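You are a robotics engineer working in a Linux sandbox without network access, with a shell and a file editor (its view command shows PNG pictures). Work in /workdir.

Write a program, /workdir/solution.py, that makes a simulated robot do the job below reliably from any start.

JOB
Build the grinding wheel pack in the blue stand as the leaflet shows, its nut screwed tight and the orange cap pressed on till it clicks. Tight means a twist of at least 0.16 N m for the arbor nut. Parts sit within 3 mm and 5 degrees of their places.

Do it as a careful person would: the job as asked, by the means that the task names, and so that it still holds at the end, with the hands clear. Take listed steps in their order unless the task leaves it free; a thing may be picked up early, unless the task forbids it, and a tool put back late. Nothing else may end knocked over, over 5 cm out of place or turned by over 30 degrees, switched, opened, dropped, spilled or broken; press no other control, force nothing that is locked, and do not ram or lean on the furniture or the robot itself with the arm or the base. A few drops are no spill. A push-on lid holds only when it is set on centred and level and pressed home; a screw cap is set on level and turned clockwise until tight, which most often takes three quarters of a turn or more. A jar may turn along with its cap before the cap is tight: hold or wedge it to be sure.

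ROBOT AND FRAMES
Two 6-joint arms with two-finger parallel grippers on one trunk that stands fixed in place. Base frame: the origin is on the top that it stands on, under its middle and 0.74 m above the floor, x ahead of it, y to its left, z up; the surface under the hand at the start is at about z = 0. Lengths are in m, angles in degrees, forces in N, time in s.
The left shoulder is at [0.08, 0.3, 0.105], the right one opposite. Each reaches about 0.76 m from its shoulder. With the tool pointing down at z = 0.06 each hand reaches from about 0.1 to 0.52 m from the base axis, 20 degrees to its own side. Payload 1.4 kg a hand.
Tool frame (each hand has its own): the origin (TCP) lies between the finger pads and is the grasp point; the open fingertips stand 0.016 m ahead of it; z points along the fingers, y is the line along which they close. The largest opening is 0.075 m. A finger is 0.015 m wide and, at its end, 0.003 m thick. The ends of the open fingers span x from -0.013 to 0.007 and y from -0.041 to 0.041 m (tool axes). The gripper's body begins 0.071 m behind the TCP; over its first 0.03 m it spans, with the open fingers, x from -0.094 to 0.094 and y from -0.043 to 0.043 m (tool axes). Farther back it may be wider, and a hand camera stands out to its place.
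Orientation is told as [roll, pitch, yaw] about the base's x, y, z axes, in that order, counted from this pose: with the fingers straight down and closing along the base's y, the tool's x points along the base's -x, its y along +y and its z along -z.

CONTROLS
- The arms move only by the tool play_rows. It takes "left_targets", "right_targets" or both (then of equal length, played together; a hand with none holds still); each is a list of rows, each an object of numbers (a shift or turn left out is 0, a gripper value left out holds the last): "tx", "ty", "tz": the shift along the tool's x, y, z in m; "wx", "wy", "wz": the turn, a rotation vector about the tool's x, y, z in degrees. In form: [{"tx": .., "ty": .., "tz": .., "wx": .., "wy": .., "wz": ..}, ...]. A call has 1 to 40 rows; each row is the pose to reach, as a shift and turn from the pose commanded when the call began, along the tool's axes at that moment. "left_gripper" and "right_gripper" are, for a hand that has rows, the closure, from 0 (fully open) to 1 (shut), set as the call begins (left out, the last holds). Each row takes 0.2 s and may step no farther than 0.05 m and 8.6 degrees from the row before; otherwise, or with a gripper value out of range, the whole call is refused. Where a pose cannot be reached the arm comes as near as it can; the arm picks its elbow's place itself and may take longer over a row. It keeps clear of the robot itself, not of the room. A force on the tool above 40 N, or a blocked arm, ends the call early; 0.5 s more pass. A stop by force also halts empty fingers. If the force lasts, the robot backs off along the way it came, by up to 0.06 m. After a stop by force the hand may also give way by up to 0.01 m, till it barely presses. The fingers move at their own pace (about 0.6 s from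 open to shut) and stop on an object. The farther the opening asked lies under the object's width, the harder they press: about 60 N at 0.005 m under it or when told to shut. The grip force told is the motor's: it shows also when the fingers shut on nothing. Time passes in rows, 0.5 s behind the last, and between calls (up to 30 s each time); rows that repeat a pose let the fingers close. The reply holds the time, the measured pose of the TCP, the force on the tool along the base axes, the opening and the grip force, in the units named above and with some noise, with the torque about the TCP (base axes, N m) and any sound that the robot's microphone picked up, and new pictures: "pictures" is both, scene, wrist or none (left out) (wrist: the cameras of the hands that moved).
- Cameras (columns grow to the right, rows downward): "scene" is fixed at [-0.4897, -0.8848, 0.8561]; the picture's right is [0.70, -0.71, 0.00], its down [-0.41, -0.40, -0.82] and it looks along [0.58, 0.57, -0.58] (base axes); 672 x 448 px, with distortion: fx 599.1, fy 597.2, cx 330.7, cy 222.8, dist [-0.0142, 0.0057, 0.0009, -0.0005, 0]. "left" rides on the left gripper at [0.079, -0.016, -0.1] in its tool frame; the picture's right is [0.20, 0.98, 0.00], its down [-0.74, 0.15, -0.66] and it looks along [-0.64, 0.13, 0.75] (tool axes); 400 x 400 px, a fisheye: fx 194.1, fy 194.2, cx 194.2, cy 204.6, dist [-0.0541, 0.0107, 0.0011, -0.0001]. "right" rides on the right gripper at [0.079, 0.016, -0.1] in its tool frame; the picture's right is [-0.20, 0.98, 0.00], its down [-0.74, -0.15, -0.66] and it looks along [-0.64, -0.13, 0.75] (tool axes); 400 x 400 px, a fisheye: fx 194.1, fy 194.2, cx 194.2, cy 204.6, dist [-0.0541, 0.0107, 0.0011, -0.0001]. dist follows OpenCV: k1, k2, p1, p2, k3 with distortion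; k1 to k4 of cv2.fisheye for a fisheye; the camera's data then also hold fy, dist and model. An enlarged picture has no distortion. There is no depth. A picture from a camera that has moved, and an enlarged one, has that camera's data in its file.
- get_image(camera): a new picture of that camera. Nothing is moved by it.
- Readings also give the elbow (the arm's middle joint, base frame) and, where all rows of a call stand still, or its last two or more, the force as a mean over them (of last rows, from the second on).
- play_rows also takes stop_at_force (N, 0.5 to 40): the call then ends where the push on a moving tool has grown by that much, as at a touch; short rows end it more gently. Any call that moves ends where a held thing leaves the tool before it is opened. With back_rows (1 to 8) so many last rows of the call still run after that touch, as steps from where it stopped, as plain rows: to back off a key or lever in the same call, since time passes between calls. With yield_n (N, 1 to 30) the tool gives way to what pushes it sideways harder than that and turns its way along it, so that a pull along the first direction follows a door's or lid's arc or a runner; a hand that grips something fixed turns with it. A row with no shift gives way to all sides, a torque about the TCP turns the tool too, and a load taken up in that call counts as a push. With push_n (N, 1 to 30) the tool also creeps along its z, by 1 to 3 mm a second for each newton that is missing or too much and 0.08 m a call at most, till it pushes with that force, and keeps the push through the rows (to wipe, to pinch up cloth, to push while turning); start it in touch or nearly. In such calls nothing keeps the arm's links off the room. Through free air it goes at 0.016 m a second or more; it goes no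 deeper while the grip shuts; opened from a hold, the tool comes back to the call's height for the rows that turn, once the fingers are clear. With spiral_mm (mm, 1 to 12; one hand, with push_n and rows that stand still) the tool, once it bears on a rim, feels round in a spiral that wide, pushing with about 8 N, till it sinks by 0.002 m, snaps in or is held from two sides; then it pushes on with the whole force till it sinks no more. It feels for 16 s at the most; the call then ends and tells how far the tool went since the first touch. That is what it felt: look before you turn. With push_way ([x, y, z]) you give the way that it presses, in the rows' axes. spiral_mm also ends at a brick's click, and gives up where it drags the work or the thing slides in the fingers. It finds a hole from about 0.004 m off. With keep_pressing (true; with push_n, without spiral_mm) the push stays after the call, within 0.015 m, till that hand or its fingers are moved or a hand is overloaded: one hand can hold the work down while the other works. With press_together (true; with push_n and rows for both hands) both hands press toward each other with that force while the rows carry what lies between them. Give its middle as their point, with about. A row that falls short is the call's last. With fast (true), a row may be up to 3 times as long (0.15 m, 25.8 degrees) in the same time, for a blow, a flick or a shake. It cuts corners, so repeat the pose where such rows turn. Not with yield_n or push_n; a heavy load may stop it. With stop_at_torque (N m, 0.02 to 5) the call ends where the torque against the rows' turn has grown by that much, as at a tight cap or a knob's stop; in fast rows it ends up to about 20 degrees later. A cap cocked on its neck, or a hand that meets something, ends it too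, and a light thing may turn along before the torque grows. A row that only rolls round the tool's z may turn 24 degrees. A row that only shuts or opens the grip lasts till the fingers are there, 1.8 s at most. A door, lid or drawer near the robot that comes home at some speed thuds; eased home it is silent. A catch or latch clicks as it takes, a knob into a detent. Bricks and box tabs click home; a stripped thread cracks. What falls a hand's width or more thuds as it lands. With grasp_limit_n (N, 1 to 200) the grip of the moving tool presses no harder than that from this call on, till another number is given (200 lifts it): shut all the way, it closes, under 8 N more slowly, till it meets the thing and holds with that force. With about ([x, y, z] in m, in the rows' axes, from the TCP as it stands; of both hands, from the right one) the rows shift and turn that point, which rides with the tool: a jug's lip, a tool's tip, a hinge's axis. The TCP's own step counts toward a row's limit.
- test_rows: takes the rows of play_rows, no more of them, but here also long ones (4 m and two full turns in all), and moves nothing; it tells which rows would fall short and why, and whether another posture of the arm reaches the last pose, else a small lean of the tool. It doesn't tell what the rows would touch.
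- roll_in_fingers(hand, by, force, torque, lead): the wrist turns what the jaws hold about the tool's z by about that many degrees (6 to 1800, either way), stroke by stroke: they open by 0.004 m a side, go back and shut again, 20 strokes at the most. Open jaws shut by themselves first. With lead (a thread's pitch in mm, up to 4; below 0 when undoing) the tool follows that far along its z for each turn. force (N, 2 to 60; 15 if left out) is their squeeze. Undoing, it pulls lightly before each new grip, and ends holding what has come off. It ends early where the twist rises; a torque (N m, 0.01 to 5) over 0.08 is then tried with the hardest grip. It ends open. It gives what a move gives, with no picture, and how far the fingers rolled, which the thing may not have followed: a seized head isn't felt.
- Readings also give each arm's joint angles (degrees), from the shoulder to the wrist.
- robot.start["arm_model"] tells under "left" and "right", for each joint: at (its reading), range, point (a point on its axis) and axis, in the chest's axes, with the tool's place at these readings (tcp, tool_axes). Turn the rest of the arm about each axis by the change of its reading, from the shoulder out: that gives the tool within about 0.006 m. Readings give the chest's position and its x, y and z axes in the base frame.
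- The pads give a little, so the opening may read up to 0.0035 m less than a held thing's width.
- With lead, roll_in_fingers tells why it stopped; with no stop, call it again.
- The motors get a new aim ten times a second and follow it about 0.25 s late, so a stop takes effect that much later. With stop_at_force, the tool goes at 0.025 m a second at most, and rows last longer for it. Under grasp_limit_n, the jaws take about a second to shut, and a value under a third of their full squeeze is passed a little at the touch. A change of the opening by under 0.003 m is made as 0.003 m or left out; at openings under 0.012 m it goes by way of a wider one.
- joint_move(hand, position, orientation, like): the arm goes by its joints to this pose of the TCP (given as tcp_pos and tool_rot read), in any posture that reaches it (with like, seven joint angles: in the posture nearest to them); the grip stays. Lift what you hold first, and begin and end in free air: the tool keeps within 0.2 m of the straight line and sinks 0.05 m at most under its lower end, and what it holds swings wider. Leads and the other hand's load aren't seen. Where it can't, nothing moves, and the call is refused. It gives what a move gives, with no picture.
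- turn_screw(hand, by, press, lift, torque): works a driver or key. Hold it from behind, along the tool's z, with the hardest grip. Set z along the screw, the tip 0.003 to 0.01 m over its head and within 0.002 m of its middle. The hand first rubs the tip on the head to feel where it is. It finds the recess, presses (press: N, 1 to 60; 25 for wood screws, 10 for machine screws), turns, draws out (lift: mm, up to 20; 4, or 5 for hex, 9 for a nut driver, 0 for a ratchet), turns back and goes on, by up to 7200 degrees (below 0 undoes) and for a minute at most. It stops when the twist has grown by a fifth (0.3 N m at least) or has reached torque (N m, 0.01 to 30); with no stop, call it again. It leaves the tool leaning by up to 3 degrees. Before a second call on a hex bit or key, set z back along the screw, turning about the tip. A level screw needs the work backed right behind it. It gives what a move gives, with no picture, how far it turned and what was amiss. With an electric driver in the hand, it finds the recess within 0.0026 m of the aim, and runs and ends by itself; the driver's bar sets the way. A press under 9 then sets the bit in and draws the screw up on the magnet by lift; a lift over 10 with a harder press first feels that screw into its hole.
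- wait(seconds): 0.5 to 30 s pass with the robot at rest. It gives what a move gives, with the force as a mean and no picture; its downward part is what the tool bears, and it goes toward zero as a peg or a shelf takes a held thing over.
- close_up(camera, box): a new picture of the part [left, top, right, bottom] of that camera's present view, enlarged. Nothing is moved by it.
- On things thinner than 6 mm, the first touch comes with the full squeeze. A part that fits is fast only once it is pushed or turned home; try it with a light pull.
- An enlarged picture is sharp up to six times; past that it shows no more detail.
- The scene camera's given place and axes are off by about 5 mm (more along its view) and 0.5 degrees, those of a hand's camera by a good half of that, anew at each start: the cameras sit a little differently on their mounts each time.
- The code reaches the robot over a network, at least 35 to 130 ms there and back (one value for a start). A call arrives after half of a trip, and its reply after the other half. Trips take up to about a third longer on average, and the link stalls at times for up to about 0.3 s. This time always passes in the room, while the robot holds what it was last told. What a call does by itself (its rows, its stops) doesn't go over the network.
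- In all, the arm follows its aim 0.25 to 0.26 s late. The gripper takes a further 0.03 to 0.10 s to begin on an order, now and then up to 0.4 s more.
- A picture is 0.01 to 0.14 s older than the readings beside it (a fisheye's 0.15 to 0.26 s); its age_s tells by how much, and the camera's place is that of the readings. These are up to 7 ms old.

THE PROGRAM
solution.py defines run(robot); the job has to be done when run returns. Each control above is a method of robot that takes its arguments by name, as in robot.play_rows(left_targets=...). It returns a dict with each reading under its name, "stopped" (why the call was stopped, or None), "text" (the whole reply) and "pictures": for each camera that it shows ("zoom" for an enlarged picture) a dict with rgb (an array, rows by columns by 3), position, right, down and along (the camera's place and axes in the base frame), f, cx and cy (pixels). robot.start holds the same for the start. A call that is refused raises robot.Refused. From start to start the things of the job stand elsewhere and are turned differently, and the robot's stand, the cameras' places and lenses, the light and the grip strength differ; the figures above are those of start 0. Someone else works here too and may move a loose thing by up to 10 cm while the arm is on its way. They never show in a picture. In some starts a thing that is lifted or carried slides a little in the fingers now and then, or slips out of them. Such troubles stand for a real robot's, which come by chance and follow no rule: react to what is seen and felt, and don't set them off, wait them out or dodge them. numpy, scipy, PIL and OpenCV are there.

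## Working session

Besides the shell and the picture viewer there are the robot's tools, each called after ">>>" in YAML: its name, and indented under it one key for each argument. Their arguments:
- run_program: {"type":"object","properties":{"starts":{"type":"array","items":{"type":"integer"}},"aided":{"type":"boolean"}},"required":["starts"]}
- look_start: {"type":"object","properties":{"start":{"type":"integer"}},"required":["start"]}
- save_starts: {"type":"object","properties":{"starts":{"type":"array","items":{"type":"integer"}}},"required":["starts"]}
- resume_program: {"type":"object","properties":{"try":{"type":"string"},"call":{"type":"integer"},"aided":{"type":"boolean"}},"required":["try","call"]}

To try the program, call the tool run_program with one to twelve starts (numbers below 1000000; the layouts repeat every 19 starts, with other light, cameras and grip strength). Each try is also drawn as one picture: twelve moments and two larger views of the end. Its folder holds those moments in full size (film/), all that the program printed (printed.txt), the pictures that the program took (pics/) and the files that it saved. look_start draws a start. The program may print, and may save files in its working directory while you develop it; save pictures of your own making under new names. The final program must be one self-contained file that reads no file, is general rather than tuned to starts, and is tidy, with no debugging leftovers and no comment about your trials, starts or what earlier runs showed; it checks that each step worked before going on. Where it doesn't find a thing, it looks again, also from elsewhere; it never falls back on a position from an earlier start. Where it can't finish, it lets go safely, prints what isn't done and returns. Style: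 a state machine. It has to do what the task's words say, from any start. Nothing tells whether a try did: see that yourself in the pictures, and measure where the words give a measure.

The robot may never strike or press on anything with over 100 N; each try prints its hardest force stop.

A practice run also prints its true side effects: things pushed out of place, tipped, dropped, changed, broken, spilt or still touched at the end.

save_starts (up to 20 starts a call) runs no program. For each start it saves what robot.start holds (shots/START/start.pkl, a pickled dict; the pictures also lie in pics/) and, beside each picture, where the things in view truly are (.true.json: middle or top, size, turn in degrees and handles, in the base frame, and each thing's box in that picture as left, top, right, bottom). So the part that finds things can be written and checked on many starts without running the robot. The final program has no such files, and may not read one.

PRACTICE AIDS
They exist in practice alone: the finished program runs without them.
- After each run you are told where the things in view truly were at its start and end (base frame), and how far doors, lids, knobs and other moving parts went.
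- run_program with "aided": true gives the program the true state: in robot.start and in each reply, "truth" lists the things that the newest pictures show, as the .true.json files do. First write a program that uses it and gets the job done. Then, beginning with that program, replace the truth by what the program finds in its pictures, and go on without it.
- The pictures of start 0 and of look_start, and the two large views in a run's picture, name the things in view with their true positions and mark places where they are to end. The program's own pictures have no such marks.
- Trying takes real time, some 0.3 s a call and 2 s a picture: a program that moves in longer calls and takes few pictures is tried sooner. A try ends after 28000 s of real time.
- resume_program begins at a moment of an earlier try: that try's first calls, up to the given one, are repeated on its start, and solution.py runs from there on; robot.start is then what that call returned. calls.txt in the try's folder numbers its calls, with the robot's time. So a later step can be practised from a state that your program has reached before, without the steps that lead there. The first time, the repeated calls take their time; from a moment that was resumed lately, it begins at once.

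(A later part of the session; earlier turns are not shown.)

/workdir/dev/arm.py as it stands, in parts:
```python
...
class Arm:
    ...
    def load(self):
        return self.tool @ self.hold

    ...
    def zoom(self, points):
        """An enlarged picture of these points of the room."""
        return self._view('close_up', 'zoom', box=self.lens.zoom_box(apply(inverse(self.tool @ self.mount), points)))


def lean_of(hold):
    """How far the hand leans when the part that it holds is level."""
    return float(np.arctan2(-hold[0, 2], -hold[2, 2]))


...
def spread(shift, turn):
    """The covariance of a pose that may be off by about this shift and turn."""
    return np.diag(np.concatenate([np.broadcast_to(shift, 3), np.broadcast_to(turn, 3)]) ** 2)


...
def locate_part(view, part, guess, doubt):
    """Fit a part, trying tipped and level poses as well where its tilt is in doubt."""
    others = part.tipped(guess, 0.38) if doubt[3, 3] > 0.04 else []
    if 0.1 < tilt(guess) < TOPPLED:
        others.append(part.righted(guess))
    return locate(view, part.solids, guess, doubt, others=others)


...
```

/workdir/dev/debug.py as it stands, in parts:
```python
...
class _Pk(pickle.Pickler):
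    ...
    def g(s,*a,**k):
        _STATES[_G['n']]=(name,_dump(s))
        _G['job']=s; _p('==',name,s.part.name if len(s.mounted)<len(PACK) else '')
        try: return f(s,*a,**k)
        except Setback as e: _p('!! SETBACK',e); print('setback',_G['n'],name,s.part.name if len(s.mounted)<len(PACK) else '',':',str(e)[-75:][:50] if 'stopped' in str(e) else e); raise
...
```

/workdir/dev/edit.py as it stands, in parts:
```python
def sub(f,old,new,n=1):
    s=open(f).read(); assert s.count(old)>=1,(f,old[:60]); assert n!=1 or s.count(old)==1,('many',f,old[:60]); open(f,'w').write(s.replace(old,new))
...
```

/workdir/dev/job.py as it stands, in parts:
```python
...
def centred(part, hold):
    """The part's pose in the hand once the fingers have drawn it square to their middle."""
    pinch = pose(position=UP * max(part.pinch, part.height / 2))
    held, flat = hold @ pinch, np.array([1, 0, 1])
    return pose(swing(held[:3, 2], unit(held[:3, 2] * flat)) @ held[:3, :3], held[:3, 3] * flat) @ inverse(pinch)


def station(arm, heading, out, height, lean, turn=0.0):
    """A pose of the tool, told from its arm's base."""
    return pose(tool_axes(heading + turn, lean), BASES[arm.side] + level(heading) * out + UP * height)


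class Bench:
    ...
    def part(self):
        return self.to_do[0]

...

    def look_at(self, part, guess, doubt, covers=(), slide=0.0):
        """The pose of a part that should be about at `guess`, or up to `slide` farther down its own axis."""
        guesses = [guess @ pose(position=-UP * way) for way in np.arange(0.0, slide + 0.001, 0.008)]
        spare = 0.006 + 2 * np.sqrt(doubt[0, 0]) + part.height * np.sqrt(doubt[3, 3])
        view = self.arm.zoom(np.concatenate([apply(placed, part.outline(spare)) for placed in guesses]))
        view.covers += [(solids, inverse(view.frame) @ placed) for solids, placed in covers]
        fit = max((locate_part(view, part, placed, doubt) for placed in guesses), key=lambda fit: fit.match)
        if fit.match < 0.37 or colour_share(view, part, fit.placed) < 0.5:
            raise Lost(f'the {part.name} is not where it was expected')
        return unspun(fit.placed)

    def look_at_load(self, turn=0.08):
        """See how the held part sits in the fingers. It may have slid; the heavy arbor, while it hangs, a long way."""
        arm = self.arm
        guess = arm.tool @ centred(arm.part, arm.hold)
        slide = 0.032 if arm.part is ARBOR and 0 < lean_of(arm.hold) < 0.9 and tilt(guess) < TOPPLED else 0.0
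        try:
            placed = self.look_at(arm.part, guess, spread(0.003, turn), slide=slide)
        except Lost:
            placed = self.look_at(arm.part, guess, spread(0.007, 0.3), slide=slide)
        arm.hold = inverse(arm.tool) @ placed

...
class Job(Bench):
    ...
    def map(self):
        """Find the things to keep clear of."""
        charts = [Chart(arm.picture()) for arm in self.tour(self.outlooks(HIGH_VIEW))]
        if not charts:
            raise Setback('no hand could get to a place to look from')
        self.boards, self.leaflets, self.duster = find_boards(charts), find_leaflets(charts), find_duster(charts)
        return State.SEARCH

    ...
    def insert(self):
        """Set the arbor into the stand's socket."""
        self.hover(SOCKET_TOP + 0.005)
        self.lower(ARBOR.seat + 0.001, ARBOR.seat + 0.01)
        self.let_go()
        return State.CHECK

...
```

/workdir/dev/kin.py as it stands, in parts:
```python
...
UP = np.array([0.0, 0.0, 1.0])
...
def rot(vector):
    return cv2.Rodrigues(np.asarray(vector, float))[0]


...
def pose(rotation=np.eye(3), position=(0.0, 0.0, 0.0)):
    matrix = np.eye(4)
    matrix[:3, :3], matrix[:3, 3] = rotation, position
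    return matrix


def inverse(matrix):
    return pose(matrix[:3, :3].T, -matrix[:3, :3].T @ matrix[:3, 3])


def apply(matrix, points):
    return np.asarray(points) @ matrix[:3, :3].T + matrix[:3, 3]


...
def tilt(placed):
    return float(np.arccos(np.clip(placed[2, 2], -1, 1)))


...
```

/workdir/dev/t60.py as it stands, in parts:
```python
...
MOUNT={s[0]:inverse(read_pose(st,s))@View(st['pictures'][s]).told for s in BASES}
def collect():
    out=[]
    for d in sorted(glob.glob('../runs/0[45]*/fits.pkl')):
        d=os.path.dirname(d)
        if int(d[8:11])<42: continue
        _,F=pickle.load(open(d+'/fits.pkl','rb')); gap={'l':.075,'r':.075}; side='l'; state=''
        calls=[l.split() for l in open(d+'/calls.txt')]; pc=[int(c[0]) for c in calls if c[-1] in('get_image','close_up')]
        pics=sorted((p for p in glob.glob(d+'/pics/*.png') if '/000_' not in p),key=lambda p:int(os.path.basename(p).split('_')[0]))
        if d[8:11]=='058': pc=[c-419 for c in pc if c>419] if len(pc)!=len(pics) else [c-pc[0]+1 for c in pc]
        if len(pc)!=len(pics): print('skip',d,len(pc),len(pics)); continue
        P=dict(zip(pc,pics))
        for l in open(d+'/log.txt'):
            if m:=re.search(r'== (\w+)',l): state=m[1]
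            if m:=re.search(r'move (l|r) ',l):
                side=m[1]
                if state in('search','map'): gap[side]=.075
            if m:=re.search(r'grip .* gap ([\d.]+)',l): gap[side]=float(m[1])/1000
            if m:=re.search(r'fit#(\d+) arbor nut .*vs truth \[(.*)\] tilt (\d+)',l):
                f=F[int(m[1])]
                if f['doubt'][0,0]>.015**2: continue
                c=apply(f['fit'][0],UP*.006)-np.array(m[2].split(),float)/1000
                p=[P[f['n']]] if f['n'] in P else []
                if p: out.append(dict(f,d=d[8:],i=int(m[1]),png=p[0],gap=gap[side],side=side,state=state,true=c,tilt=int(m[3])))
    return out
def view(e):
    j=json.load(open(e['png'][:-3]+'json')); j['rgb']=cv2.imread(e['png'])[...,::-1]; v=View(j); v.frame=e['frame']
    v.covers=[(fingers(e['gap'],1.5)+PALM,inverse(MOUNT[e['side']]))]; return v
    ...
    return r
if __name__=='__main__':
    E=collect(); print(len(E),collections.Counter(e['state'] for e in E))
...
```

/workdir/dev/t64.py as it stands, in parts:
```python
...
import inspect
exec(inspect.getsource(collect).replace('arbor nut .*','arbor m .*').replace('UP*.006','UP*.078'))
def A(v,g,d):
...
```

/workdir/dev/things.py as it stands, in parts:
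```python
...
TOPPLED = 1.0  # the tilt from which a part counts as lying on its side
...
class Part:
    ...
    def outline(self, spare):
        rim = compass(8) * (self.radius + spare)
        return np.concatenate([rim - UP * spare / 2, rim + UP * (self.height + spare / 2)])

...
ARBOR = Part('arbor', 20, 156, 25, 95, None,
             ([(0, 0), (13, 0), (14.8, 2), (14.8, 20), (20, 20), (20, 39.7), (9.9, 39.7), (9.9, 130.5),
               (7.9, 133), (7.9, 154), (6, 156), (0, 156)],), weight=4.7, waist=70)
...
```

```bash
cd /workdir/dev && cat things.py && cat see.py
```

```text
# ---------------------------------------------------------------- the things of the job

TOPPLED = 1.0  # the tilt from which a part counts as lying on its side


def ring(inner, outer, low, high):
    return [(inner, low), (outer, low), (outer, high), (inner, high)]


class Part:
    """A piece of the pack. Its origin is the middle of its underside; measures are given in mm.

    `seat` is its height in the finished pack, `pinch` how high up its side the fingertips hold it, and `lean` how
    far (degrees) the hand best leans for it. A part whose two faces differ has a `waist`, where it is held when
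    it has toppled.
    """

    def __init__(self, name, radius, height, seat, pinch, hue, *sections, weight=0.3, lean=30, waist=None):
        self.name, self.hue, self.sections, self.weight, self.lean = name, hue, sections, weight, lean
        self.radius, self.height, self.seat, self.pinch = np.array([radius, height, seat, pinch]) / 1000
        self.is_reversible, self.waist = waist is None, (waist or height / 2) / 1000
        self.tipping = np.arctan2(2 * radius, height)
        self.solids = self.lifted(0.0)

    def lifted(self, lift):
        return [Turned(*section, lift=lift) for section in self.sections]

    def outline(self, spare):
        rim = compass(8) * (self.radius + spare)
        return np.concatenate([rim - UP * spare / 2, rim + UP * (self.height + spare / 2)])

    def lowest(self, placed):
        """The height of the part's lowest point."""
        rise = [-np.sin(tilt(placed)), placed[2, 2]]
        return placed[2, 3] + min(0.0, *((solid.corner @ rise).min() for solid in self.solids))

    def turned(self, placed, rotation):
        middle = pose(position=UP * self.height / 2)
        return placed @ middle @ pose(rotation) @ inverse(middle)

    def righted(self, placed):
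        return self.turned(placed, placed[:3, :3].T)

    def tipped(self, placed, slope):
        """The pose tipped by this slope to all sides; to more of them, the farther the part's top swings out."""
        ways = compass(4 + int((11 + 140 * self.height) * np.sin(slope)))
        return [self.turned(placed, rot(slope * way)) for way in ways]


# Tints: the way, in RGB, that a thing's colour stands out from what lies round it.
RED, BLUE, YELLOW, GOLD = (2, -1, -1), (-1, -1, 2), (1, 1, -2), (1, 0.3, -1.3)
GREEN, PURPLE, ORANGE, SLATE, DARK = (-1.5, 2, -0.5), (1, -2, 1), (1, 0, -1), (0, -1, 1), (-1, -1, -1)
WHITE = (1, 1, 1)
ARBOR = Part('arbor', 20, 156, 25, 95, None,
             ([(0, 0), (13, 0), (14.8, 2), (14.8, 20), (20, 20), (20, 39.7), (9.9, 39.7), (9.9, 130.5),
               (7.9, 133), (7.9, 154), (6, 156), (0, 156)],), weight=4.7, waist=70)
NUT = Part('arbor nut', 20, 12, 159, 3, None, (ring(8.3, 19.8, 0.5, 11.7), DARK), lean=24)
CAP = Part('orange cap', 13, 15, 173.5, 4, 26,
           ([(0, 0), (12.9, 0), (12.9, 13.2), (11.1, 15), (0, 15)], ORANGE), lean=10)
PACK = [
    ARBOR,
    Part('first red spacer', 16, 10, 65, 2, 2, (ring(10.1, 16.1, 0.5, 9.5), RED), lean=38),
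    Part('gold flat wheel', 29, 10, 75, 2, 41,
         (ring(20.1, 29, 0.3, 9.7), GOLD), (ring(10.3, 20.1, 0.3, 9.7),), lean=36),
    Part('blue spacer', 16, 15, 85, 4, 228, (ring(10.1, 16.1, 0.5, 14.5), BLUE)),
    Part('green bevel wheel', 28, 12, 100, 1, 130,
         ([(20.1, 0), (28, 0), (28, 5.8), (22.5, 12), (20.1, 12)], GREEN), (ring(10.4, 20.1, 0, 12),), waist=3),
    Part('second red spacer', 16, 10, 112, 2, 2, (ring(10.1, 16.1, 0.5, 9.5), RED)),
    Part('purple cup wheel', 29, 17, 122, 7, 282,
         ([(22.4, 6), (24.8, 6), (29, 14.1), (29, 17), (22.2, 17)], PURPLE), (ring(10.5, 22.4, 0, 6),), waist=14.5),
    Part('yellow spacer', 16, 22, 128, 13, 53, (ring(10.1, 16.1, 0.5, 21.5), YELLOW)),
    Part('brass washer', 19, 8, 150, 1.5, 40, (ring(10.4, 18.8, 0.3, 7.7), GOLD)),
    NUT,
    CAP,
]
STAND = [Hull(box_corners([-67, -67, 6.5], [67, 67, 17]), SLATE, 3),
         Turned([(0, 20), (30, 20), (30, 44.8), (15.1, 44.8), (15.1, 24), (0, 24)], SLATE)]
PACK_COVER = [Turned(ring(0, 36, 45, 190))]
STAND_CORNERS = box_corners([-0.085, -0.085, 0], [0.085, 0.085, 0.03])
SOCKET_TOP, SHAFT_TOP, ARBOR_TIP, SHAFT_RADIUS, BOARD_TOP = 0.045, 0.155, 0.181, 0.01, 0.008
BOARD = [Hull(box_corners([-86.5, -129, 1], [86.5, 129, 7]), WHITE, 1)]
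LEAFLET = [Hull([(x + z / 2, y, z) for x, y, z in box_corners([0, -210, 0], [3, 210, 265])], WHITE)]
TABLE_HALF_WIDTH = 0.6
STAND_HUE, DUSTER_HUE = 216, 46
PEGS = np.array([[x, y, 0.008] for x in (-0.043, 0.043) for y in (-0.085, 0.0, 0.085)])
FINGER = (np.array([(7, 0, 16), (7, 2.7, 16), (7, 7.7, -12), (7, 0, -12), (-4, 0, 16), (-15, 0, 4), (-26.3, 0, -12)]),
          np.array([(7, 7.7, -12), (7, 0, -12), (-26.3, 0, -12), (7, 26, -55), (7, 0, -55), (-56, 0, -55)]))
PALM = [Hull(box_corners([-100, -55, -200], [8, 55, -60]))]


def fingers(gap, rounding=0.0):
    return [Hull((piece + [0, 500 * gap, 0]) * [1, side, 1], DARK, rounding) for side in (1, -1) for piece in FINGER]


# ---------------------------------------------------------------- searching the table

CELL = 0.004
TABLE = np.stack(np.meshgrid(np.arange(-0.1, 0.8, CELL), np.arange(-0.85, 0.85, CELL), 0.0, indexing='ij'), -1)[:, :, 0]
FISHEYE_FIELD = np.radians(62)
SIGHT = 1.65  # how far off things are looked for, in heights of the camera


def hue_gap(hue, other):
    return np.abs((hue - other + 180) % 360 - 180)


def round_probes(inner, outer, height):
    """Pairs of points just inside and just outside a level circle."""
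    rim = compass(10)
    return np.stack([rim * inner, rim * outer], 1) + UP * height


def square_probes(half_x, half_y, spare):
    """Pairs of points just inside and just outside a level rectangle."""
    places = list(itertools.product((-1, 1), np.linspace(-0.85, 0.85, 6)))
    pairs = [[(side * (half_x + out), share * half_y, 0) for out in (-spare, spare)] for side, share in places]
    pairs += [[(share * half_x, side * (half_y + out), 0) for out in (-spare, spare)] for side, share in places]
    return np.array(pairs)


class Chart:
    """A hand camera's whole picture, laid out over the table."""

    def __init__(self, view):
        self.view, self.layers = view, {}
        self.hue, self.saturation, self.value = cv2.split(cv2.cvtColor(view.tone, cv2.COLOR_RGB2HSV))
        grid = np.stack(np.meshgrid(np.arange(2, view.size[0], 4), np.arange(2, view.size[1], 4)), -1)
        rays = view.rays(grid.reshape(-1, 2))
        hidden = rays[:, 2] < np.cos(FISHEYE_FIELD)
        for cover, where in view.covers:
            hidden |= nearest_solid(cover, where, rays) >= 0
        self.hidden = cv2.resize(hidden.reshape(grid.shape[:2]).astype(np.float32), tuple(view.size)) > 0

    def coloured(self, hue):
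        return self.saturation * np.exp(-(hue_gap(self.hue, hue) / 18) ** 2) * np.minimum(self.value / 30, 1)

    def dark(self):
        return -np.log(self.value + 10) - self.saturation / 2

    def pale(self):
        return np.log(self.value * (1 - self.saturation) + 10)

    def paper(self):
        return cv2.morphologyEx(self.pale(), cv2.MORPH_CLOSE, np.ones((9, 9)))

    def layer(self, likeness, height):
        """The likeness as it shows at this height over every place on the table; nan where that is hidden."""
        height = round(height, 2)
        if height not in self.layers:
            seen = apply(inverse(self.view.frame), TABLE + UP * height)
            self.layers[height] = self.view.pixels(seen).astype(np.float32)
        likeness = np.where(self.hidden, np.nan, likeness).astype(np.float32)
        return cv2.remap(likeness, self.layers[height], None, cv2.INTER_LINEAR, borderValue=np.nan)

    def scores(self, likeness, probes):
        """For every place on the table: how much the likeness falls from the inner probes to the outer ones."""
        def probe(point):
            return np.roll(self.layer(likeness, point[2]), -np.round(point[:2] / CELL).astype(int), (0, 1))

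        falls = np.nan_to_num([probe(inner) - probe(outer) for inner, outer in probes])
        return (falls / (np.abs(falls) + 0.2)).mean(0)

    def spots_like(self, part):
        """The likeliest (score, pose) pairs for a round patch of the part's colour and size."""
        likeness = self.dark() if part.hue is None else self.coloured(part.hue)
        scores = self.scores(likeness, round_probes(0.8 * part.radius, part.radius + 0.012, 0.02))
        scores[np.linalg.norm(TABLE - self.view.frame[:3, 3], axis=2) > SIGHT * self.view.frame[2, 3]] = -1
        least = 0.6 if part is NUT else 0.35
        return [(score, raised(spot, 0.004)) for score, spot in peaks([scores], [0.0], 0.03, 2) if score > least]

    def shows(self, spot):
        seen = apply(inverse(self.view.frame), spot[:3, 3])
        return np.linalg.norm(seen) < min(1.4 * seen[2], SIGHT * self.view.frame[2, 3])

    def arbor_spots(self, boards):
        """The place on the boards where an upright arbor shows best, with its score."""
        into_view = inverse(self.view.frame)
        spots = filter(self.shows, [pose(position=peg) for board in boards for peg in apply(board, PEGS)])
        scored = [(slide_over(self.view, ARBOR.solids, into_view @ spot, 0.01)[0], spot) for spot in spots]
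        return sorted(scored, key=lambda pair: -pair[0])[:1]

    def fallen_arbor_spots(self, lost_at, rolled, stand):
        """Poses round where the arbor was lost that show against the table, not the fence; the nearer score higher.

        It may stand upright close by, or lie up to `rolled` away.
        """
        eye, spots = self.view.frame[:3, 3], []
        for cell, (slope, within) in itertools.product(TABLE[::20, ::20].reshape(-1, 3), ((0, 0.12), (1.7, rolled))):
            spot, tip = pose(position=cell), cell + UP * ARBOR.height * (slope == 0)
            backdrop = eye + (tip - eye) * eye[2] / (eye[2] - tip[2])
            against_table = abs(backdrop[1] - stand[1, 3]) < TABLE_HALF_WIDTH - 0.03
            if apart(spot, lost_at) < within and self.shows(spot) and against_table:
                spots.append((-apart(spot, lost_at), ARBOR.turned(spot, rot([slope, 0, 0]))))
        return spots


def peaks(scores, yaws, spacing, count):
    """The best (score, pose) pairs that lie apart, from one score table for each yaw."""
    best, turn, found = np.max(scores, 0), np.argmax(scores, 0), []
    for _ in range(count):
        cell = np.unravel_index(best.argmax(), best.shape)
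        found.append((float(best[cell]), pose(rot(UP * yaws[turn[cell]]), TABLE[cell])))
        best[np.linalg.norm(TABLE - TABLE[cell], axis=2) < spacing] = -1
    return found


def outlines(charts, likeness, probes, yaws, spacing, count):
    """Where the charts together show an outline best."""
    yaws = np.radians(yaws)
    scores = [sum(chart.scores(likeness(chart), probes @ rot(UP * yaw).T) for chart in charts) for yaw in yaws]
    return [placed for _, placed in peaks(scores, yaws, spacing, count)]


def stand_spots(chart):
    probes = square_probes(0.07, 0.07, 0.014) + UP * 0.01
    return outlines([chart], lambda chart: chart.coloured(STAND_HUE), probes, range(-40, 50, 10), 0.2, 2)


def joint_fit(charts, solids, guess):
    """A thing's pose on the table, from the chart that tells most about it, and how well it matches in all of them."""
    doubt = spread([0.008, 0.008, 0.001], [0.003, 0.003, 0.1])
    fits = [locate(chart.view, solids, guess, doubt, (4, 3, 2, 1)) for chart in charts]
    weights = np.array([np.linalg.det(fit.information[:2, :2]) ** 0.5 for fit in fits])
    matches = np.array([fit.match for fit in fits])
    return on_table(fits[np.argmax(weights * matches ** 6)].placed), np.average(matches, weights=weights)


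def find_boards(charts):
    probes = square_probes(0.0875, 0.13, 0.016) + UP * BOARD_TOP
    guesses = outlines(charts, Chart.pale, probes, range(-90, 90, 15), 0.2, 2)
    fits = [joint_fit(charts, BOARD, guess) for guess in guesses]
    return [placed for placed, match in fits if match > 0.4]


def find_leaflets(charts):
    probes = (square_probes(0.148, 0.21, 0.02) + [0.148, 0, 0]) @ rot([0, -np.arctan(2), 0]).T
    guesses = outlines(charts, Chart.paper, probes, range(-24, 25, 6), 0.05, 3)
    placed, match = max((joint_fit(charts, LEAFLET, guess) for guess in guesses), key=lambda fit: fit[1])
    return [placed] if match > 0.4 else []


def find_duster(charts):
    """Blocks over the broad patches that all charts show in the duster's colour."""
    seen = np.fmin.reduce([chart.layer(chart.coloured(DUSTER_HUE), 0.02) for chart in charts])
    patch = cv2.morphologyEx((seen > 0.25).astype(np.uint8), cv2.MORPH_OPEN, np.ones((11, 11)))
    strips = [TABLE[row:row + 6][patch[row:row + 6] > 0] for row in range(0, len(TABLE), 6)]
    return [cuboid(np.eye(4), cells.min(0), cells.max(0) + UP * 0.06) for cells in strips if len(cells)]


def colour_share(view, part, placed):
    """How much of what should be the part's coloured surface has its colour."""
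    grid = np.stack(np.meshgrid(*(np.linspace(0, side - 1, 50) for side in view.size)), -1)
    rays = view.rays(grid.reshape(-1, 2))
    far = depths(part.solids, inverse(view.frame) @ placed, rays)
    shows = far[0] < np.min([*far[1:], *(depths(*cover, rays).min(0) for cover in view.covers)], 0)
    hue, saturation, value = cv2.cvtColor(view.sample(grid), cv2.COLOR_RGB2HSV).reshape(-1, 3)[shows].T
    if part.hue is not None:
        suits = np.exp(-(hue_gap(hue, part.hue) / 18) ** 2) * (saturation > 0.42)
    else:
        suits = (saturation * value < 16) & (value < 90) if part is NUT else saturation < 0.35
    return float(suits.sum() / (len(suits) + 1))


def alike(part, other):
    return part is other or None not in (part.hue, other.hue) and hue_gap(part.hue, other.hue) < 20


def fallen_poses(part, spot):
    """The ways that a part may have come to rest at the spot after a fall."""
    slopes = [max(0.3, tilt(spot))] if part is ARBOR else np.arange(1, 5 if part.is_reversible else 9) * np.pi / 8
    poses = [placed for slope in slopes for placed in part.tipped(part.righted(spot), slope)]
    return [raised(placed, 0.006 - part.lowest(placed)) for placed in (spot, *poses)]


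def identify(arm, parts, spot, least, fallen):
    """The one of these parts that a closer look shows near the spot, and its pose; None if it shows none.

    Only the part `fallen` is also looked for on its side or upside down.
    """
    poses = fallen_poses(fallen, spot) if fallen in parts else [spot]
    view = arm.zoom(np.concatenate([apply(placed, parts[0].outline(0.03)) for placed in poses]))
    doubt = spread([0.012, 0.012, 0.006], 0.01 if ARBOR in parts else 0.3)
    fits = [(part, locate_part(view, part, poses[0], doubt)) for part in parts]
    if fallen in parts:
        doubt = spread([0.016, 0.016, 0.01], 0.1)
        fits.append((fallen, locate(view, fallen.solids, poses[0], doubt, others=poses[1:])))
    found = None
    for part, (placed, _, match) in fits:
        score = match * colour_share(view, part, placed) - 0.06 * (tilt(placed) > 0.4 * part.tipping)
        if score > least and abs(part.lowest(placed) - 0.01) < 0.025:
            least, found = score, (part, unspun(placed))
    return found
```

```bash
cd /workdir/dev && nproc && cat > t65.py <<'EOF'
import t60
from t60 import *
import inspect,time
exec(inspect.getsource(collect).replace('arbor nut .*','arbor m .*').replace('UP*.006','UP*.078').replace('0[45]*','0[456]*').replace("print('skip',d,len(pc),len(pics)); ",""))
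def tool_of(e): return e['frame']@inverse(MOUNT[e['side']])
def shifted(e,g,w,a):
    t=tool_of(e); tip=pose(position=apply(t,UP*.012))
    return tip@pose(rot(a*t[:3,1]))@inverse(tip)@g@pose(position=-UP*w)
E=[];seen=set()
for e in collect():
    if abs(e['doubt'][3,3]-.08**2)<1e-6 and (e['d'],e['n']) not in seen: seen.add((e['d'],e['n'])); E.append(e)
if __name__=='__main__':
    print(len(E))
    for e in E:
        if e['d']=='064_start116' and 120<e['n']<150:
            v=view(e); print(e['n'],e['tilt'],e['true']); t=time.time()
            for a in np.arange(-.21,.22,.07):
                row=[]
                for w in np.arange(-.024,.033,.008):
                    f=locate_part(v,ARBOR,shifted(e,e['guess'],w,a),e['doubt'])
                    row.append('%.2f z%+3.0f t%2.0f'%(f.match,(apply(f.placed,UP*.078)-e['true'])[2]*1000,np.degrees(tilt(f.placed))))
                print('%+.2f'%a,' | '.join(row))
            print(time.time()-t)
EOF
python t65.py
```

```text
2
217
122 0 [0.31 0.15 0.14]
-0.21 0.44 z+26 t 7 | 0.47 z+15 t 0 | 0.41 z +7 t13 | 0.43 z +1 t10 | 0.46 z -6 t 3 | 0.44 z-12 t 1 | 0.46 z-26 t12 | 0.48 z-31 t 1
-0.14 0.39 z+23 t 1 | 0.48 z+15 t 1 | 0.48 z +7 t 1 | 0.50 z -0 t 3 | 0.48 z -8 t 8 | 0.44 z-12 t 1 | 0.48 z-25 t 7 | 0.48 z-29 t 7
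-0.07 0.35 z+23 t 1 | 0.47 z+14 t 3 | 0.73 z +0 t 1 | 0.51 z +0 t 5 | 0.57 z -7 t 1 | 0.50 z-13 t 3 | 0.47 z-23 t 5 | 0.44 z-31 t 2
+0.00 0.43 z+23 t 1 | 0.47 z +7 t 1 | 0.73 z +0 t 1 | 0.74 z -0 t 1 | 0.71 z -2 t 2 | 0.56 z-10 t 3 | 0.47 z-27 t 3 | 0.47 z-30 t 1
+0.07 0.40 z+23 t 1 | 0.48 z +8 t 2 | 0.58 z +4 t 2 | 0.75 z -0 t 2 | 0.74 z -0 t 2 | 0.46 z-16 t 2 | 0.46 z-23 t 3 | 0.36 z-33 t 5
+0.14 0.49 z+23 t13 | 0.44 z+15 t 0 | 0.55 z +4 t 1 | 0.68 z -0 t 4 | 0.51 z -2 t 4 | 0.47 z-16 t 2 | 0.47 z-26 t 0 | 0.32 z-28 t10
+0.21 0.50 z+25 t14 | 0.43 z+16 t 1 | 0.63 z +2 t 2 | 0.51 z -0 t 3 | 0.50 z -2 t 4 | 0.45 z-15 t 1 | 0.41 z-27 t14 | 0.41 z-27 t13
3.205667495727539
125 1 [0.31 0.15 0.13]
-0.21 0.39 z+24 t 2 | 0.51 z+17 t 1 | 0.53 z +9 t 1 | 0.52 z +1 t 3 | 0.47 z -5 t 2 | 0.51 z-11 t 1 | 0.48 z-18 t 4 | 0.47 z-34 t 7
-0.14 0.39 z+24 t 2 | 0.51 z+17 t 1 | 0.53 z +9 t 1 | 0.52 z +1 t 3 | 0.50 z -4 t 2 | 0.52 z-10 t 1 | 0.47 z-21 t 7 | 0.47 z-29 t10
-0.07 0.38 z+23 t 6 | 0.53 z+11 t 2 | 0.73 z +1 t 0 | 0.48 z +1 t 6 | 0.60 z -5 t 1 | 0.53 z-13 t 7 | 0.47 z-18 t 4 | 0.44 z-28 t 5
+0.00 0.44 z+24 t 2 | 0.49 z +7 t 0 | 0.64 z +3 t 1 | 0.73 z +1 t 0 | 0.69 z -2 t 1 | 0.52 z -8 t 1 | 0.39 z-26 t 0 | 0.39 z-31 t 5
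+0.07 0.45 z+24 t 1 | 0.45 z+15 t 3 | 0.58 z +5 t 1 | 0.75 z +1 t 1 | 0.73 z +1 t 1 | 0.42 z-10 t 7 | 0.40 z-24 t 5 | 0.40 z-29 t 5
+0.14 0.46 z+24 t11 | 0.47 z+21 t12 | 0.61 z +3 t 1 | 0.50 z +1 t 3 | 0.52 z -1 t 3 | 0.40 z-12 t 4 | 0.47 z-27 t11 | 0.46 z-27 t11
+0.21 0.50 z+26 t14 | 0.47 z+24 t14 | 0.56 z +5 t 0 | 0.47 z +1 t 2 | 0.54 z -1 t 3 | 0.40 z-10 t 4 | 0.42 z-25 t13 | 0.44 z-28 t14
2.82698392868042
134 4 [0.31 0.15 0.12]
-0.21 0.31 z+44 t 9 | 0.30 z+33 t13 | 0.32 z+26 t 8 | 0.36 z+19 t11 | 0.35 z +9 t 1 | 0.37 z -3 t 2 | 0.33 z -8 t 3 | 0.40 z-13 t 3
-0.14 0.33 z+44 t 3 | 0.27 z+35 t 6 | 0.34 z+26 t 5 | 0.32 z+19 t 7 | 0.38 z +9 t 2 | 0.46 z +0 t 3 | 0.44 z -1 t 3 | 0.44 z-11 t 7
-0.07 0.38 z+45 t 2 | 0.31 z+36 t 3 | 0.36 z+27 t 5 | 0.36 z+19 t 8 | 0.36 z +9 t 4 | 0.42 z -0 t 7 | 0.44 z -4 t 4 | 0.46 z-16 t11
+0.00 0.29 z+44 t 2 | 0.35 z+33 t 3 | 0.32 z+25 t 1 | 0.32 z+19 t 1 | 0.46 z +4 t 5 | 0.49 z -1 t 2 | 0.49 z-10 t 4 | 0.50 z-12 t 3
+0.07 0.33 z+37 t 1 | 0.33 z+35 t 2 | 0.36 z+23 t 3 | 0.41 z+15 t 2 | 0.50 z +3 t 2 | 0.52 z -1 t 2 | 0.50 z -4 t 0 | 0.45 z-13 t 2
+0.14 0.34 z+42 t 6 | 0.33 z+33 t 3 | 0.48 z+21 t 4 | 0.49 z+18 t 4 | 0.50 z +6 t 5 | 0.70 z -0 t 5 | 0.70 z -1 t 5 | 0.48 z-13 t 3
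+0.21 0.35 z+42 t10 | 0.44 z+33 t 9 | 0.47 z+24 t 8 | 0.46 z+20 t12 | 0.49 z +9 t 1 | 0.54 z -1 t10 | 0.61 z -3 t 3 | 0.49 z-12 t 1
2.870429039001465
137 5 [0.31 0.15 0.13]
-0.21 0.33 z+23 t10 | 0.31 z+18 t12 | 0.39 z +4 t 5 | 0.40 z -0 t 1 | 0.39 z -9 t16 | 0.42 z-16 t14 | 0.45 z-23 t16 | 0.41 z-25 t 8
-0.14 0.35 z+23 t 4 | 0.32 z+15 t 4 | 0.45 z +3 t 3 | 0.42 z -0 t 1 | 0.38 z -4 t 2 | 0.45 z-16 t 6 | 0.48 z-23 t14 | 0.45 z-26 t11
-0.07 0.30 z+27 t 4 | 0.32 z+17 t 8 | 0.44 z +3 t 4 | 0.44 z -0 t 4 | 0.45 z -7 t 6 | 0.44 z-14 t 8 | 0.47 z-20 t 9 | 0.44 z-27 t 7
+0.00 0.32 z+24 t 3 | 0.35 z+15 t 2 | 0.44 z +4 t 3 | 0.47 z +0 t 1 | 0.47 z-10 t 2 | 0.48 z-12 t 3 | 0.45 z-25 t 1 | 0.47 z-31 t 1
+0.07 0.39 z+23 t 4 | 0.46 z+14 t 3 | 0.52 z +3 t 5 | 0.53 z -1 t 4 | 0.60 z -4 t 5 | 0.52 z-11 t 3 | 0.46 z-21 t 2 | 0.41 z-28 t 3
+0.14 0.40 z+26 t 5 | 0.52 z+11 t 6 | 0.68 z +2 t 6 | 0.75 z -0 t 7 | 0.75 z -0 t 7 | 0.50 z-10 t 6 | 0.48 z-24 t 2 | 0.42 z-27 t 1
+0.21 0.48 z+23 t12 | 0.49 z+18 t13 | 0.54 z +7 t 7 | 0.75 z -0 t 7 | 0.74 z -0 t 7 | 0.51 z-14 t 2 | 0.39 z-22 t 1 | 0.39 z-28 t 1
3.8147401809692383
140 7 [0.31 0.15 0.14]
-0.21 0.45 z +9 t 0 | 0.45 z +3 t 1 | 0.47 z -0 t 2 | 0.43 z -5 t 3 | 0.46 z-16 t 6 | 0.47 z-22 t 6 | 0.48 z-30 t15 | 0.43 z-37 t13
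-0.14 0.44 z+12 t 1 | 0.46 z +4 t 2 | 0.43 z -0 t 1 | 0.48 z-11 t 1 | 0.46 z-17 t 9 | 0.48 z-23 t 3 | 0.51 z-28 t11 | 0.52 z-34 t12
-0.07 0.42 z +8 t 1 | 0.44 z +5 t 2 | 0.47 z +0 t 2 | 0.43 z -8 t 5 | 0.46 z-16 t 5 | 0.49 z-21 t 5 | 0.50 z-26 t 6 | 0.45 z-39 t 4
+0.00 0.43 z+14 t 1 | 0.45 z +3 t 1 | 0.50 z -0 t 2 | 0.48 z -9 t 0 | 0.51 z-18 t 1 | 0.48 z-24 t 1 | 0.46 z-29 t 1 | 0.44 z-33 t 3
+0.07 0.53 z+11 t 8 | 0.73 z +0 t 8 | 0.72 z +0 t 8 | 0.66 z -3 t 8 | 0.54 z-11 t 4 | 0.49 z-21 t 1 | 0.42 z-29 t 5 | 0.38 z-34 t 3
+0.14 0.50 z +8 t 9 | 0.59 z +4 t 8 | 0.73 z +0 t 9 | 0.72 z -0 t 9 | 0.53 z-13 t 2 | 0.47 z-20 t 1 | 0.40 z-28 t 4 | 0.37 z-38 t 3
+0.21 0.44 z+16 t 3 | 0.55 z +6 t 9 | 0.68 z -0 t 7 | 0.66 z -3 t 7 | 0.55 z-11 t 3 | 0.38 z-21 t13 | 0.36 z-27 t14 | 0.38 z-35 t12
3.412341594696045
143 7 [0.31 0.15 0.15]
-0.21 0.47 z +5 t 2 | 0.47 z +1 t 1 | 0.43 z -8 t 4 | 0.46 z-21 t11 | 0.48 z-25 t12 | 0.50 z-32 t15 | 0.51 z-39 t14 | 0.47 z-44 t15
-0.14 0.49 z +5 t 2 | 0.49 z +1 t 1 | 0.46 z-11 t 3 | 0.46 z-21 t 3 | 0.51 z-27 t 2 | 0.54 z-31 t 9 | 0.50 z-39 t10 | 0.47 z-45 t11
-0.07 0.49 z +4 t 3 | 0.48 z +1 t 3 | 0.45 z-11 t 3 | 0.51 z-22 t 1 | 0.51 z-27 t 2 | 0.47 z-33 t 3 | 0.42 z-39 t 7 | 0.41 z-50 t 3
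+0.00 0.74 z +0 t 8 | 0.67 z -3 t 6 | 0.56 z-11 t 3 | 0.51 z-15 t 1 | 0.51 z-24 t 1 | 0.48 z-28 t 2 | 0.42 z-40 t 4 | 0.40 z-49 t 2
+0.07 0.74 z +1 t 8 | 0.74 z +0 t 8 | 0.60 z -6 t 6 | 0.51 z-12 t 1 | 0.47 z-21 t 3 | 0.45 z-27 t 1 | 0.31 z-39 t 2 | 0.31 z-44 t 2
+0.14 0.74 z +1 t 8 | 0.75 z +0 t 8 | 0.71 z +0 t 8 | 0.54 z-11 t 8 | 0.43 z-22 t 1 | 0.45 z-27 t 1 | 0.36 z-36 t 6 | 0.31 z-44 t 6
+0.21 0.74 z +1 t 8 | 0.68 z -0 t 7 | 0.58 z -5 t 3 | 0.51 z-16 t 5 | 0.42 z-21 t 1 | 0.38 z-26 t12 | 0.33 z-33 t 2 | 0.30 z-42 t11
3.6508333683013916
```

```bash
cd /workdir/dev && cat > t66.py <<'EOF'
from t65 import *
def ev(e):
    v=view(e); r=[]
    for a in np.arange(-.21,.22,.07):
        for w in np.arange(-.016,.033,.008):
            f=locate_part(v,ARBOR,shifted(e,e['guess'],w,a),e['doubt'])
            r.append([a,w*1000,f.match,*(apply(f.placed,UP*.078)-e['true'])*1000,np.degrees(tilt(f.placed))-e['tilt'],*f.placed[:3,3]*1000])
    return r
import multiprocessing as mp
with mp.Pool(2) as P: R=np.array(P.map(ev,E))
pickle.dump((E,R),open('/tmp/arbR.pkl','wb'))
EOF
OMP_NUM_THREADS=1 OPENBLAS_NUM_THREADS=1 timeout 570 python t66.py; cat > /tmp/an.py <<'EOF'
import pickle,numpy as np
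np.set_printoptions(precision=2,suppress=True,linewidth=200)
E,R=pickle.load(open('/tmp/arbR.pkl','rb'))
k0=np.argmin(abs(R[0,:,0])+abs(R[0,:,1])); Z=R[:,k0]; B=R[np.arange(len(R)),R[:,:,2].argmax(1)]
for n,X in (('plain',Z),('grid',B)):
    print(n,'match',np.percentile(X[:,2],[0,5,25,50]),'z',np.percentile(abs(X[:,5]),[50,90,99,100]),'tilt',np.percentile(abs(X[:,6]),[50,90,99,100]))
print('foot diff',np.percentile(np.linalg.norm((Z-B)[:,7:9],axis=1),[25,50,75,90,95]))
for e,z,b in zip(E,Z,B):
    if b[2]<.6 or abs(b[5])>4 or abs(b[6])>3: print(e['d'],e['n'],e['state'],e['tilt'],'gap',e['gap'],z[2:7],b[:7])
EOF
python /tmp/an.py
```

```text
plain match [0.27 0.46 0.56 0.67] z [ 0.85  3.3  32.69 41.9 ] tilt [ 1.15  2.69 13.89 15.96]
grid match [0.45 0.5  0.62 0.69] z [ 0.88  3.01 10.28 21.88] tilt [ 1.16  2.27  8.11 16.7 ]
foot diff [ 0.02  0.11  0.32  2.42 10.86]
042_start66 104 align 2 gap 0.0192 [ 0.57  4.73  0.46 -0.39 -1.2 ] [ 0.   -8.    0.57  3.66 -0.37  1.72 -1.42]
045_start14 137 align 17 gap 0.0192 [ 0.31 -0.22 20.31 34.6  -6.62] [ 0.21 24.    0.47 -2.38  3.62  9.69 -6.51]
045_start14 140 pass_on 9 gap 0.0192 [ 0.35 43.25 21.61 41.9   0.17] [ 0.21 24.    0.45 43.91 22.2  21.88 -2.36]
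047_start12 253 pick 97 gap 0.0192 [ 0.58 13.63 -5.54  0.23 -3.77] [-0.14  8.    0.63 19.53 -9.47 -2.99  7.  ]
047_start12 273 align 1 gap 0.0192 [ 0.58 -3.65  1.85  1.12 -0.84] [ 0.07  0.    0.59 -3.27  1.85  1.09 -0.43]
047_start4 159 pass_on 5 gap 0.0189 [  0.47 -22.57  -6.92   5.71  -3.71] [  0.21   0.     0.73 -20.03  -5.22   7.12   2.59]
048_start9 200 pick 102 gap 0.0192 [ 0.51  5.2   0.72 -1.8  -0.69] [  0.14   8.     0.53   2.78   2.21 -10.4   10.01]
048_start9 202 pass_on 92 gap 0.0192 [ 0.53  8.03 -2.66 -0.63 -1.18] [ 0.    0.    0.53  8.03 -2.66 -0.63 -1.18]
048_start9 225 pass_on 92 gap 0.019100000000000002 [ 0.54  7.17 -2.28 -0.05 -0.88] [ 0.    0.    0.54  7.17 -2.28 -0.05 -0.88]
048_start9 240 pick 98 gap 0.0192 [ 0.51  6.89 -1.62 -0.36 -0.51] [ 0.14 16.    0.52  6.28 -1.95 -2.32  1.9 ]
048_start9 242 pass_on 92 gap 0.0192 [ 0.52  7.75 -1.72 -0.38 -0.73] [ 0.    8.    0.52  7.76 -1.72 -0.36 -0.75]
048_start9 260 pick 98 gap 0.0192 [ 0.5   6.13 -1.72 -1.39 -0.71] [ 0.07  8.    0.56  6.46 -1.13 -0.42 -1.06]
048_start9 262 pass_on 93 gap 0.0192 [ 0.5   7.88 -2.41  0.27 -1.6 ] [ 0.    0.    0.5   7.88 -2.41  0.27 -1.6 ]
048_start9 277 pick 99 gap 0.0192 [ 0.47  5.6  -2.67 -0.73 -0.7 ] [ 0.14  8.    0.54  5.94 -1.84 -2.15  1.45]
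048_start9 279 pass_on 92 gap 0.0192 [ 0.49  7.94 -2.33 -0.36 -0.78] [-0.07  8.    0.49  8.3  -2.15  0.6  -5.22]
048_start9 299 pick 98 gap 0.0192 [ 0.54  7.67 -2.02 -1.29 -1.11] [ 0.    0.    0.54  7.67 -2.02 -1.29 -1.11]
048_start9 301 pass_on 93 gap 0.0192 [ 0.49  8.46 -1.72 -0.14 -2.  ] [ 0.    0.    0.49  8.46 -1.72 -0.14 -2.  ]
048_start9 318 pick 98 gap 0.0192 [ 0.49  7.27 -1.79 -1.87 -2.17] [ 0.07  8.    0.57  7.06 -1.03 -0.37 -0.49]
048_start9 320 pass_on 93 gap 0.0192 [ 0.51  7.45 -2.41 -0.2  -1.52] [ 0.    0.    0.51  7.45 -2.41 -0.2  -1.52]
048_start9 338 pick 98 gap 0.019100000000000002 [ 0.54  8.22 -1.74 -0.27 -0.27] [ 0.    0.    0.54  8.22 -1.74 -0.27 -0.27]
048_start9 340 pass_on 92 gap 0.019100000000000002 [ 0.49  8.64 -2.74 -0.37 -1.12] [-0.07  8.    0.54  8.4  -2.07  0.28 -4.26]
048_start9 356 pick 98 gap 0.0192 [ 0.47  6.58 -3.33 -0.6  -0.36] [ 0.07  8.    0.52  7.48 -1.93  0.46 -0.51]
048_start9 358 pass_on 93 gap 0.0192 [ 0.47  7.74 -2.32 -0.73 -1.08] [ 0.07  0.    0.49  5.89 -4.11 -5.5   4.19]
048_start9 378 pick 98 gap 0.0192 [ 0.49  6.83 -1.76 -1.3  -0.85] [ 0.07  0.    0.55  6.25 -1.67 -2.31  1.81]
048_start9 380 pass_on 93 gap 0.0192 [ 0.53  7.78 -2.38  0.13 -1.25] [ 0.    0.    0.53  7.78 -2.38  0.13 -1.25]
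048_start9 395 pick 98 gap 0.019100000000000002 [ 0.54  8.14 -1.49 -1.19 -0.26] [ 0.    0.    0.54  8.14 -1.49 -1.19 -0.26]
048_start9 397 pass_on 92 gap 0.019100000000000002 [ 0.5   8.4  -2.98 -0.44 -0.66] [ 0.    0.    0.5   8.4  -2.98 -0.44 -0.66]
048_start9 413 pick 98 gap 0.0192 [ 0.44  6.46 -1.98 -2.34 -2.4 ] [ 0.07  8.    0.53  6.63 -0.54  3.11 -3.12]
048_start9 415 pass_on 95 gap 0.0192 [ 0.46  8.05 -2.94 -2.69 -3.4 ] [ 0.07  0.    0.49  7.44 -2.68 -2.6   0.67]
048_start9 431 pick 98 gap 0.0192 [ 0.52  6.63 -1.45 -0.17 -0.94] [ 0.    0.    0.52  6.63 -1.45 -0.17 -0.94]
048_start9 433 pass_on 93 gap 0.0192 [ 0.48  7.88 -1.9  -0.12 -1.67] [ 0.    0.    0.48  7.88 -1.9  -0.12 -1.67]
048_start9 449 pick 98 gap 0.019100000000000002 [ 0.54  7.44 -2.13  0.01 -1.25] [-0.07  0.    0.54  8.   -1.53  2.89 -4.11]
048_start9 451 pass_on 92 gap 0.019100000000000002 [ 0.5   7.95 -2.77 -0.21 -0.82] [ 0.    0.    0.5   7.95 -2.77 -0.21 -0.82]
048_start9 471 pick 98 gap 0.0192 [ 0.54  6.95 -0.67  0.1  -0.59] [ 0.    0.    0.54  6.95 -0.67  0.1  -0.59]
048_start9 473 pass_on 93 gap 0.0192 [ 0.5   7.44 -1.43  0.09 -1.71] [ 0.    0.    0.5   7.44 -1.43  0.09 -1.71]
048_start9 487 pick 99 gap 0.019100000000000002 [ 0.55  7.79 -1.73 -0.57 -0.92] [ 0.    0.    0.55  7.79 -1.73 -0.57 -0.92]
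048_start9 489 pass_on 92 gap 0.019100000000000002 [ 0.51  7.7  -2.46 -0.28 -0.92] [ 0.    0.    0.51  7.7  -2.46 -0.28 -0.92]
048_start9 505 pick 98 gap 0.0192 [ 0.54  6.33 -0.93 -0.28 -0.91] [ 0.    8.    0.55  6.34 -0.84 -0.09 -0.96]
048_start9 507 pass_on 93 gap 0.0192 [ 0.51  8.42 -2.12  0.16 -1.47] [ 0.    0.    0.51  8.42 -2.12  0.16 -1.47]
050_start9 279 pick 102 gap 0.019100000000000002 [ 0.53  2.52 -0.9  -9.61 10.18] [ 0.   -8.    0.54  3.4  -0.76 -8.41  8.32]
050_start9 281 pass_on 90 gap 0.019100000000000002 [  0.42   4.25  -8.11 -11.03   6.21] [-0.07  0.    0.52  4.38 -5.07  3.47 -4.63]
050_start9 300 pick 96 gap 0.0192 [ 0.56  5.6  -3.8   3.31 -4.7 ] [ 0.07  0.    0.57  4.4  -2.88 -1.24 -0.14]
050_start9 302 pass_on 94 gap 0.0192 [ 0.57  4.74 -3.87  1.1  -1.39] [ 0.    0.    0.57  4.74 -3.87  1.1  -1.39]
050_start9 319 pick 97 gap 0.0192 [ 0.57 13.19 -1.92 -9.51  6.18] [  0.07   8.     0.64  17.29   0.81 -10.71   4.86]
051_start82 130 align 1 gap 0.0192 [ 0.6  -3.57  4.07 -0.32 -0.68] [ 0.    0.    0.6  -3.57  4.07 -0.32 -0.68]
052_start85 103 align 2 gap 0.0192 [ 0.56  3.76 -0.22 -0.59 -1.32] [ 0.    0.    0.56  3.76 -0.22 -0.59 -1.32]
055_start123 101 pass_on 18 gap 0.0192 [  0.34  31.41 -16.81  31.54 -14.16] [  0.14  32.     0.49  23.13 -24.07  -2.47 -16.7 ]
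055_start123 122 align 1 gap 0.0192 [ 0.56  3.63 -0.1   0.24 -0.77] [ 0.    0.    0.56  3.63 -0.1   0.24 -0.77]
064_start116 234 pass_on 93 gap 0.0192 [ 0.53 -6.17 -4.07  5.2  -1.45] [ 0.07  0.    0.55 -5.78 -4.57  2.54  0.73]
064_start116 258 pick 98 gap 0.0192 [ 0.64 -3.1  -0.4   0.75 -1.28] [ 0.    8.    0.67  3.37 11.03 -4.86  2.11]
064_start116 260 pass_on 4 gap 0.0192 [ 0.77 -6.7  -0.25  5.91 -2.92] [ 0.14  0.    0.77 -9.09  0.24  6.18 -2.76]
064_start128 162 pick 0 gap 0.019100000000000002 [ 0.59 -5.91 -2.3   0.93  1.55] [ 0.    0.    0.59 -5.91 -2.3   0.93  1.55]
064_start88 124 pick 0 gap 0.019100000000000002 [ 0.63 -4.21 -2.68  0.76  1.52] [ 0.    8.    0.69 -1.42 -4.4  -1.2   3.69]
064_start88 157 pick 0 gap 0.0192 [ 0.62 -4.96 -2.64  0.99  0.91] [ 0.07  8.    0.68 -1.81 -4.55 -1.05  3.53]
```

```bash
cd /workdir/dev && mkdir -p bak64 && cp kin.py cam.py shapes.py things.py arm.py room.py see.py job.py bak64/ && cat > /tmp/e1.py <<'EOF'
import sys; sys.path.insert(0,'/workdir/dev')
from edit import *
sub('job.py','''    def look_at(self, part, guess, doubt, covers=(), slide=0.0):
        """The pose of a part that should be about at `guess`, or up to `slide` farther down its own axis."""
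        guesses = [guess @ pose(position=-UP * way) for way in np.arange(0.0, slide + 0.001, 0.008)]
        spare = 0.006 + 2 * np.sqrt(doubt[0, 0]) + part.height * np.sqrt(doubt[3, 3])
        view = self.arm.zoom(np.concatenate([apply(placed, part.outline(spare)) for placed in guesses]))
        view.covers += [(solids, inverse(view.frame) @ placed) for solids, placed in covers]
        fit = max((locate_part(view, part, placed, doubt) for placed in guesses), key=lambda fit: fit.match)
''','''    def look_at(self, part, guess, doubt, covers=(), others=()):
        """The pose of a part that should be about at `guess`, unless it shows clearly better at one of the `others`."""
        spare = 0.006 + 2 * np.sqrt(doubt[0, 0]) + part.height * np.sqrt(doubt[3, 3])
        view = self.arm.zoom(np.concatenate([apply(placed, part.outline(spare)) for placed in (guess, *others)]))
        view.covers += [(solids, inverse(view.frame) @ placed) for solids, placed in covers]
        fits = [locate_part(view, part, placed, doubt) for placed in (guess, *others)]
        fit = max(fits, key=lambda fit: fit.match + 0.08 * (fit is fits[0]))
''')
sub('job.py','''        guess = arm.tool @ centred(arm.part, arm.hold)
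        slide = 0.032 if arm.part is ARBOR and 0 < lean_of(arm.hold) < 0.9 and tilt(guess) < TOPPLED else 0.0
        try:
            placed = self.look_at(arm.part, guess, spread(0.003, turn), slide=slide)
        except Lost:
            placed = self.look_at(arm.part, guess, spread(0.007, 0.3), slide=slide)
''','''        hold = centred(arm.part, arm.hold)
        hangs = arm.part is ARBOR and 0 < lean_of(hold) < 0.9 and tilt(arm.load) < TOPPLED
        slipped = [arm.tool @ other for other in slips(hold) if hangs]
        try:
            placed = self.look_at(arm.part, arm.tool @ hold, spread(0.003, turn), others=slipped)
        except Lost:
            placed = self.look_at(arm.part, arm.tool @ hold, spread(0.007, 0.3))
''')
sub('job.py','''def station(arm, heading''','''def slips(hold):
    """The part's poses in the hand if it has swung about the fingertips, or slid along its own axis."""
    tips = pose(position=UP * 0.012)
    return [tips @ pose(rot([0, turn, 0])) @ inverse(tips) @ hold @ pose(position=-UP * way)
            for turn in np.linspace(-0.21, 0.21, 7) for way in np.linspace(-0.016, 0.032, 7)]


def station(arm, heading''')
EOF
python /tmp/e1.py && ./build.sh && python /tmp/lint.py; awk 'length>120' ../solution.py; cat x20.py; grep -n "colour_share" debug.py
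```

```text
unused ['run', 'calibrate', 'search', 'pick', 'align', 'insert', 'slide', 'thread', 'screw', 'tighten', 'press', 'check', 'recover']
attrs set()
undef top x
undef top y
undef top z
undef top base
undef top block
1978 lines

def _lg(self):
    arm=self.arm; part,arm.part=arm.part,None; out=[]
    def mark(tag,t0):
        d=difference(arm.tool,t0); d[:3]=d[:3]@rot(UP*arm.bearing(t0[:3,3])); tl=[]
        for k in range(3): arm.robot.get_image(camera=arm.side); tl.append(_G['truth']['grinding arbor'][0]['tilt'])
        out.append('%s %s tilt %s'%(tag,d[:3]*1000,tl))
    t=arm.tool; mark('start',t)
    if self.variant: arm.relax(); mark('relax',t)
    arm.grip(0.0,8); t=arm.tool
    arm.play([arm.command],grip_width(part)+.003,grasp_limit_n=8); mark('open',t)
    arm.grip(open_gap(part)); print(self.variant,' | '.join(out))
Bench.let_go=_lg; Bench.variant=1; Bench.count=0
def _ck(self):
    self.back_off(); self.count+=1; self.variant=self.count<2; self.tried=[]
    self.note(ARBOR,raised(self.stand,ARBOR.seat))
    return State.PICK if self.count<3 else State.FINISH
Job.check=_ck; Job.finish=lambda s:None
Bench.to_do=property(lambda s:PACK[:1])
107:_cs=colour_share
108:def colour_share(v,part,pl):
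```

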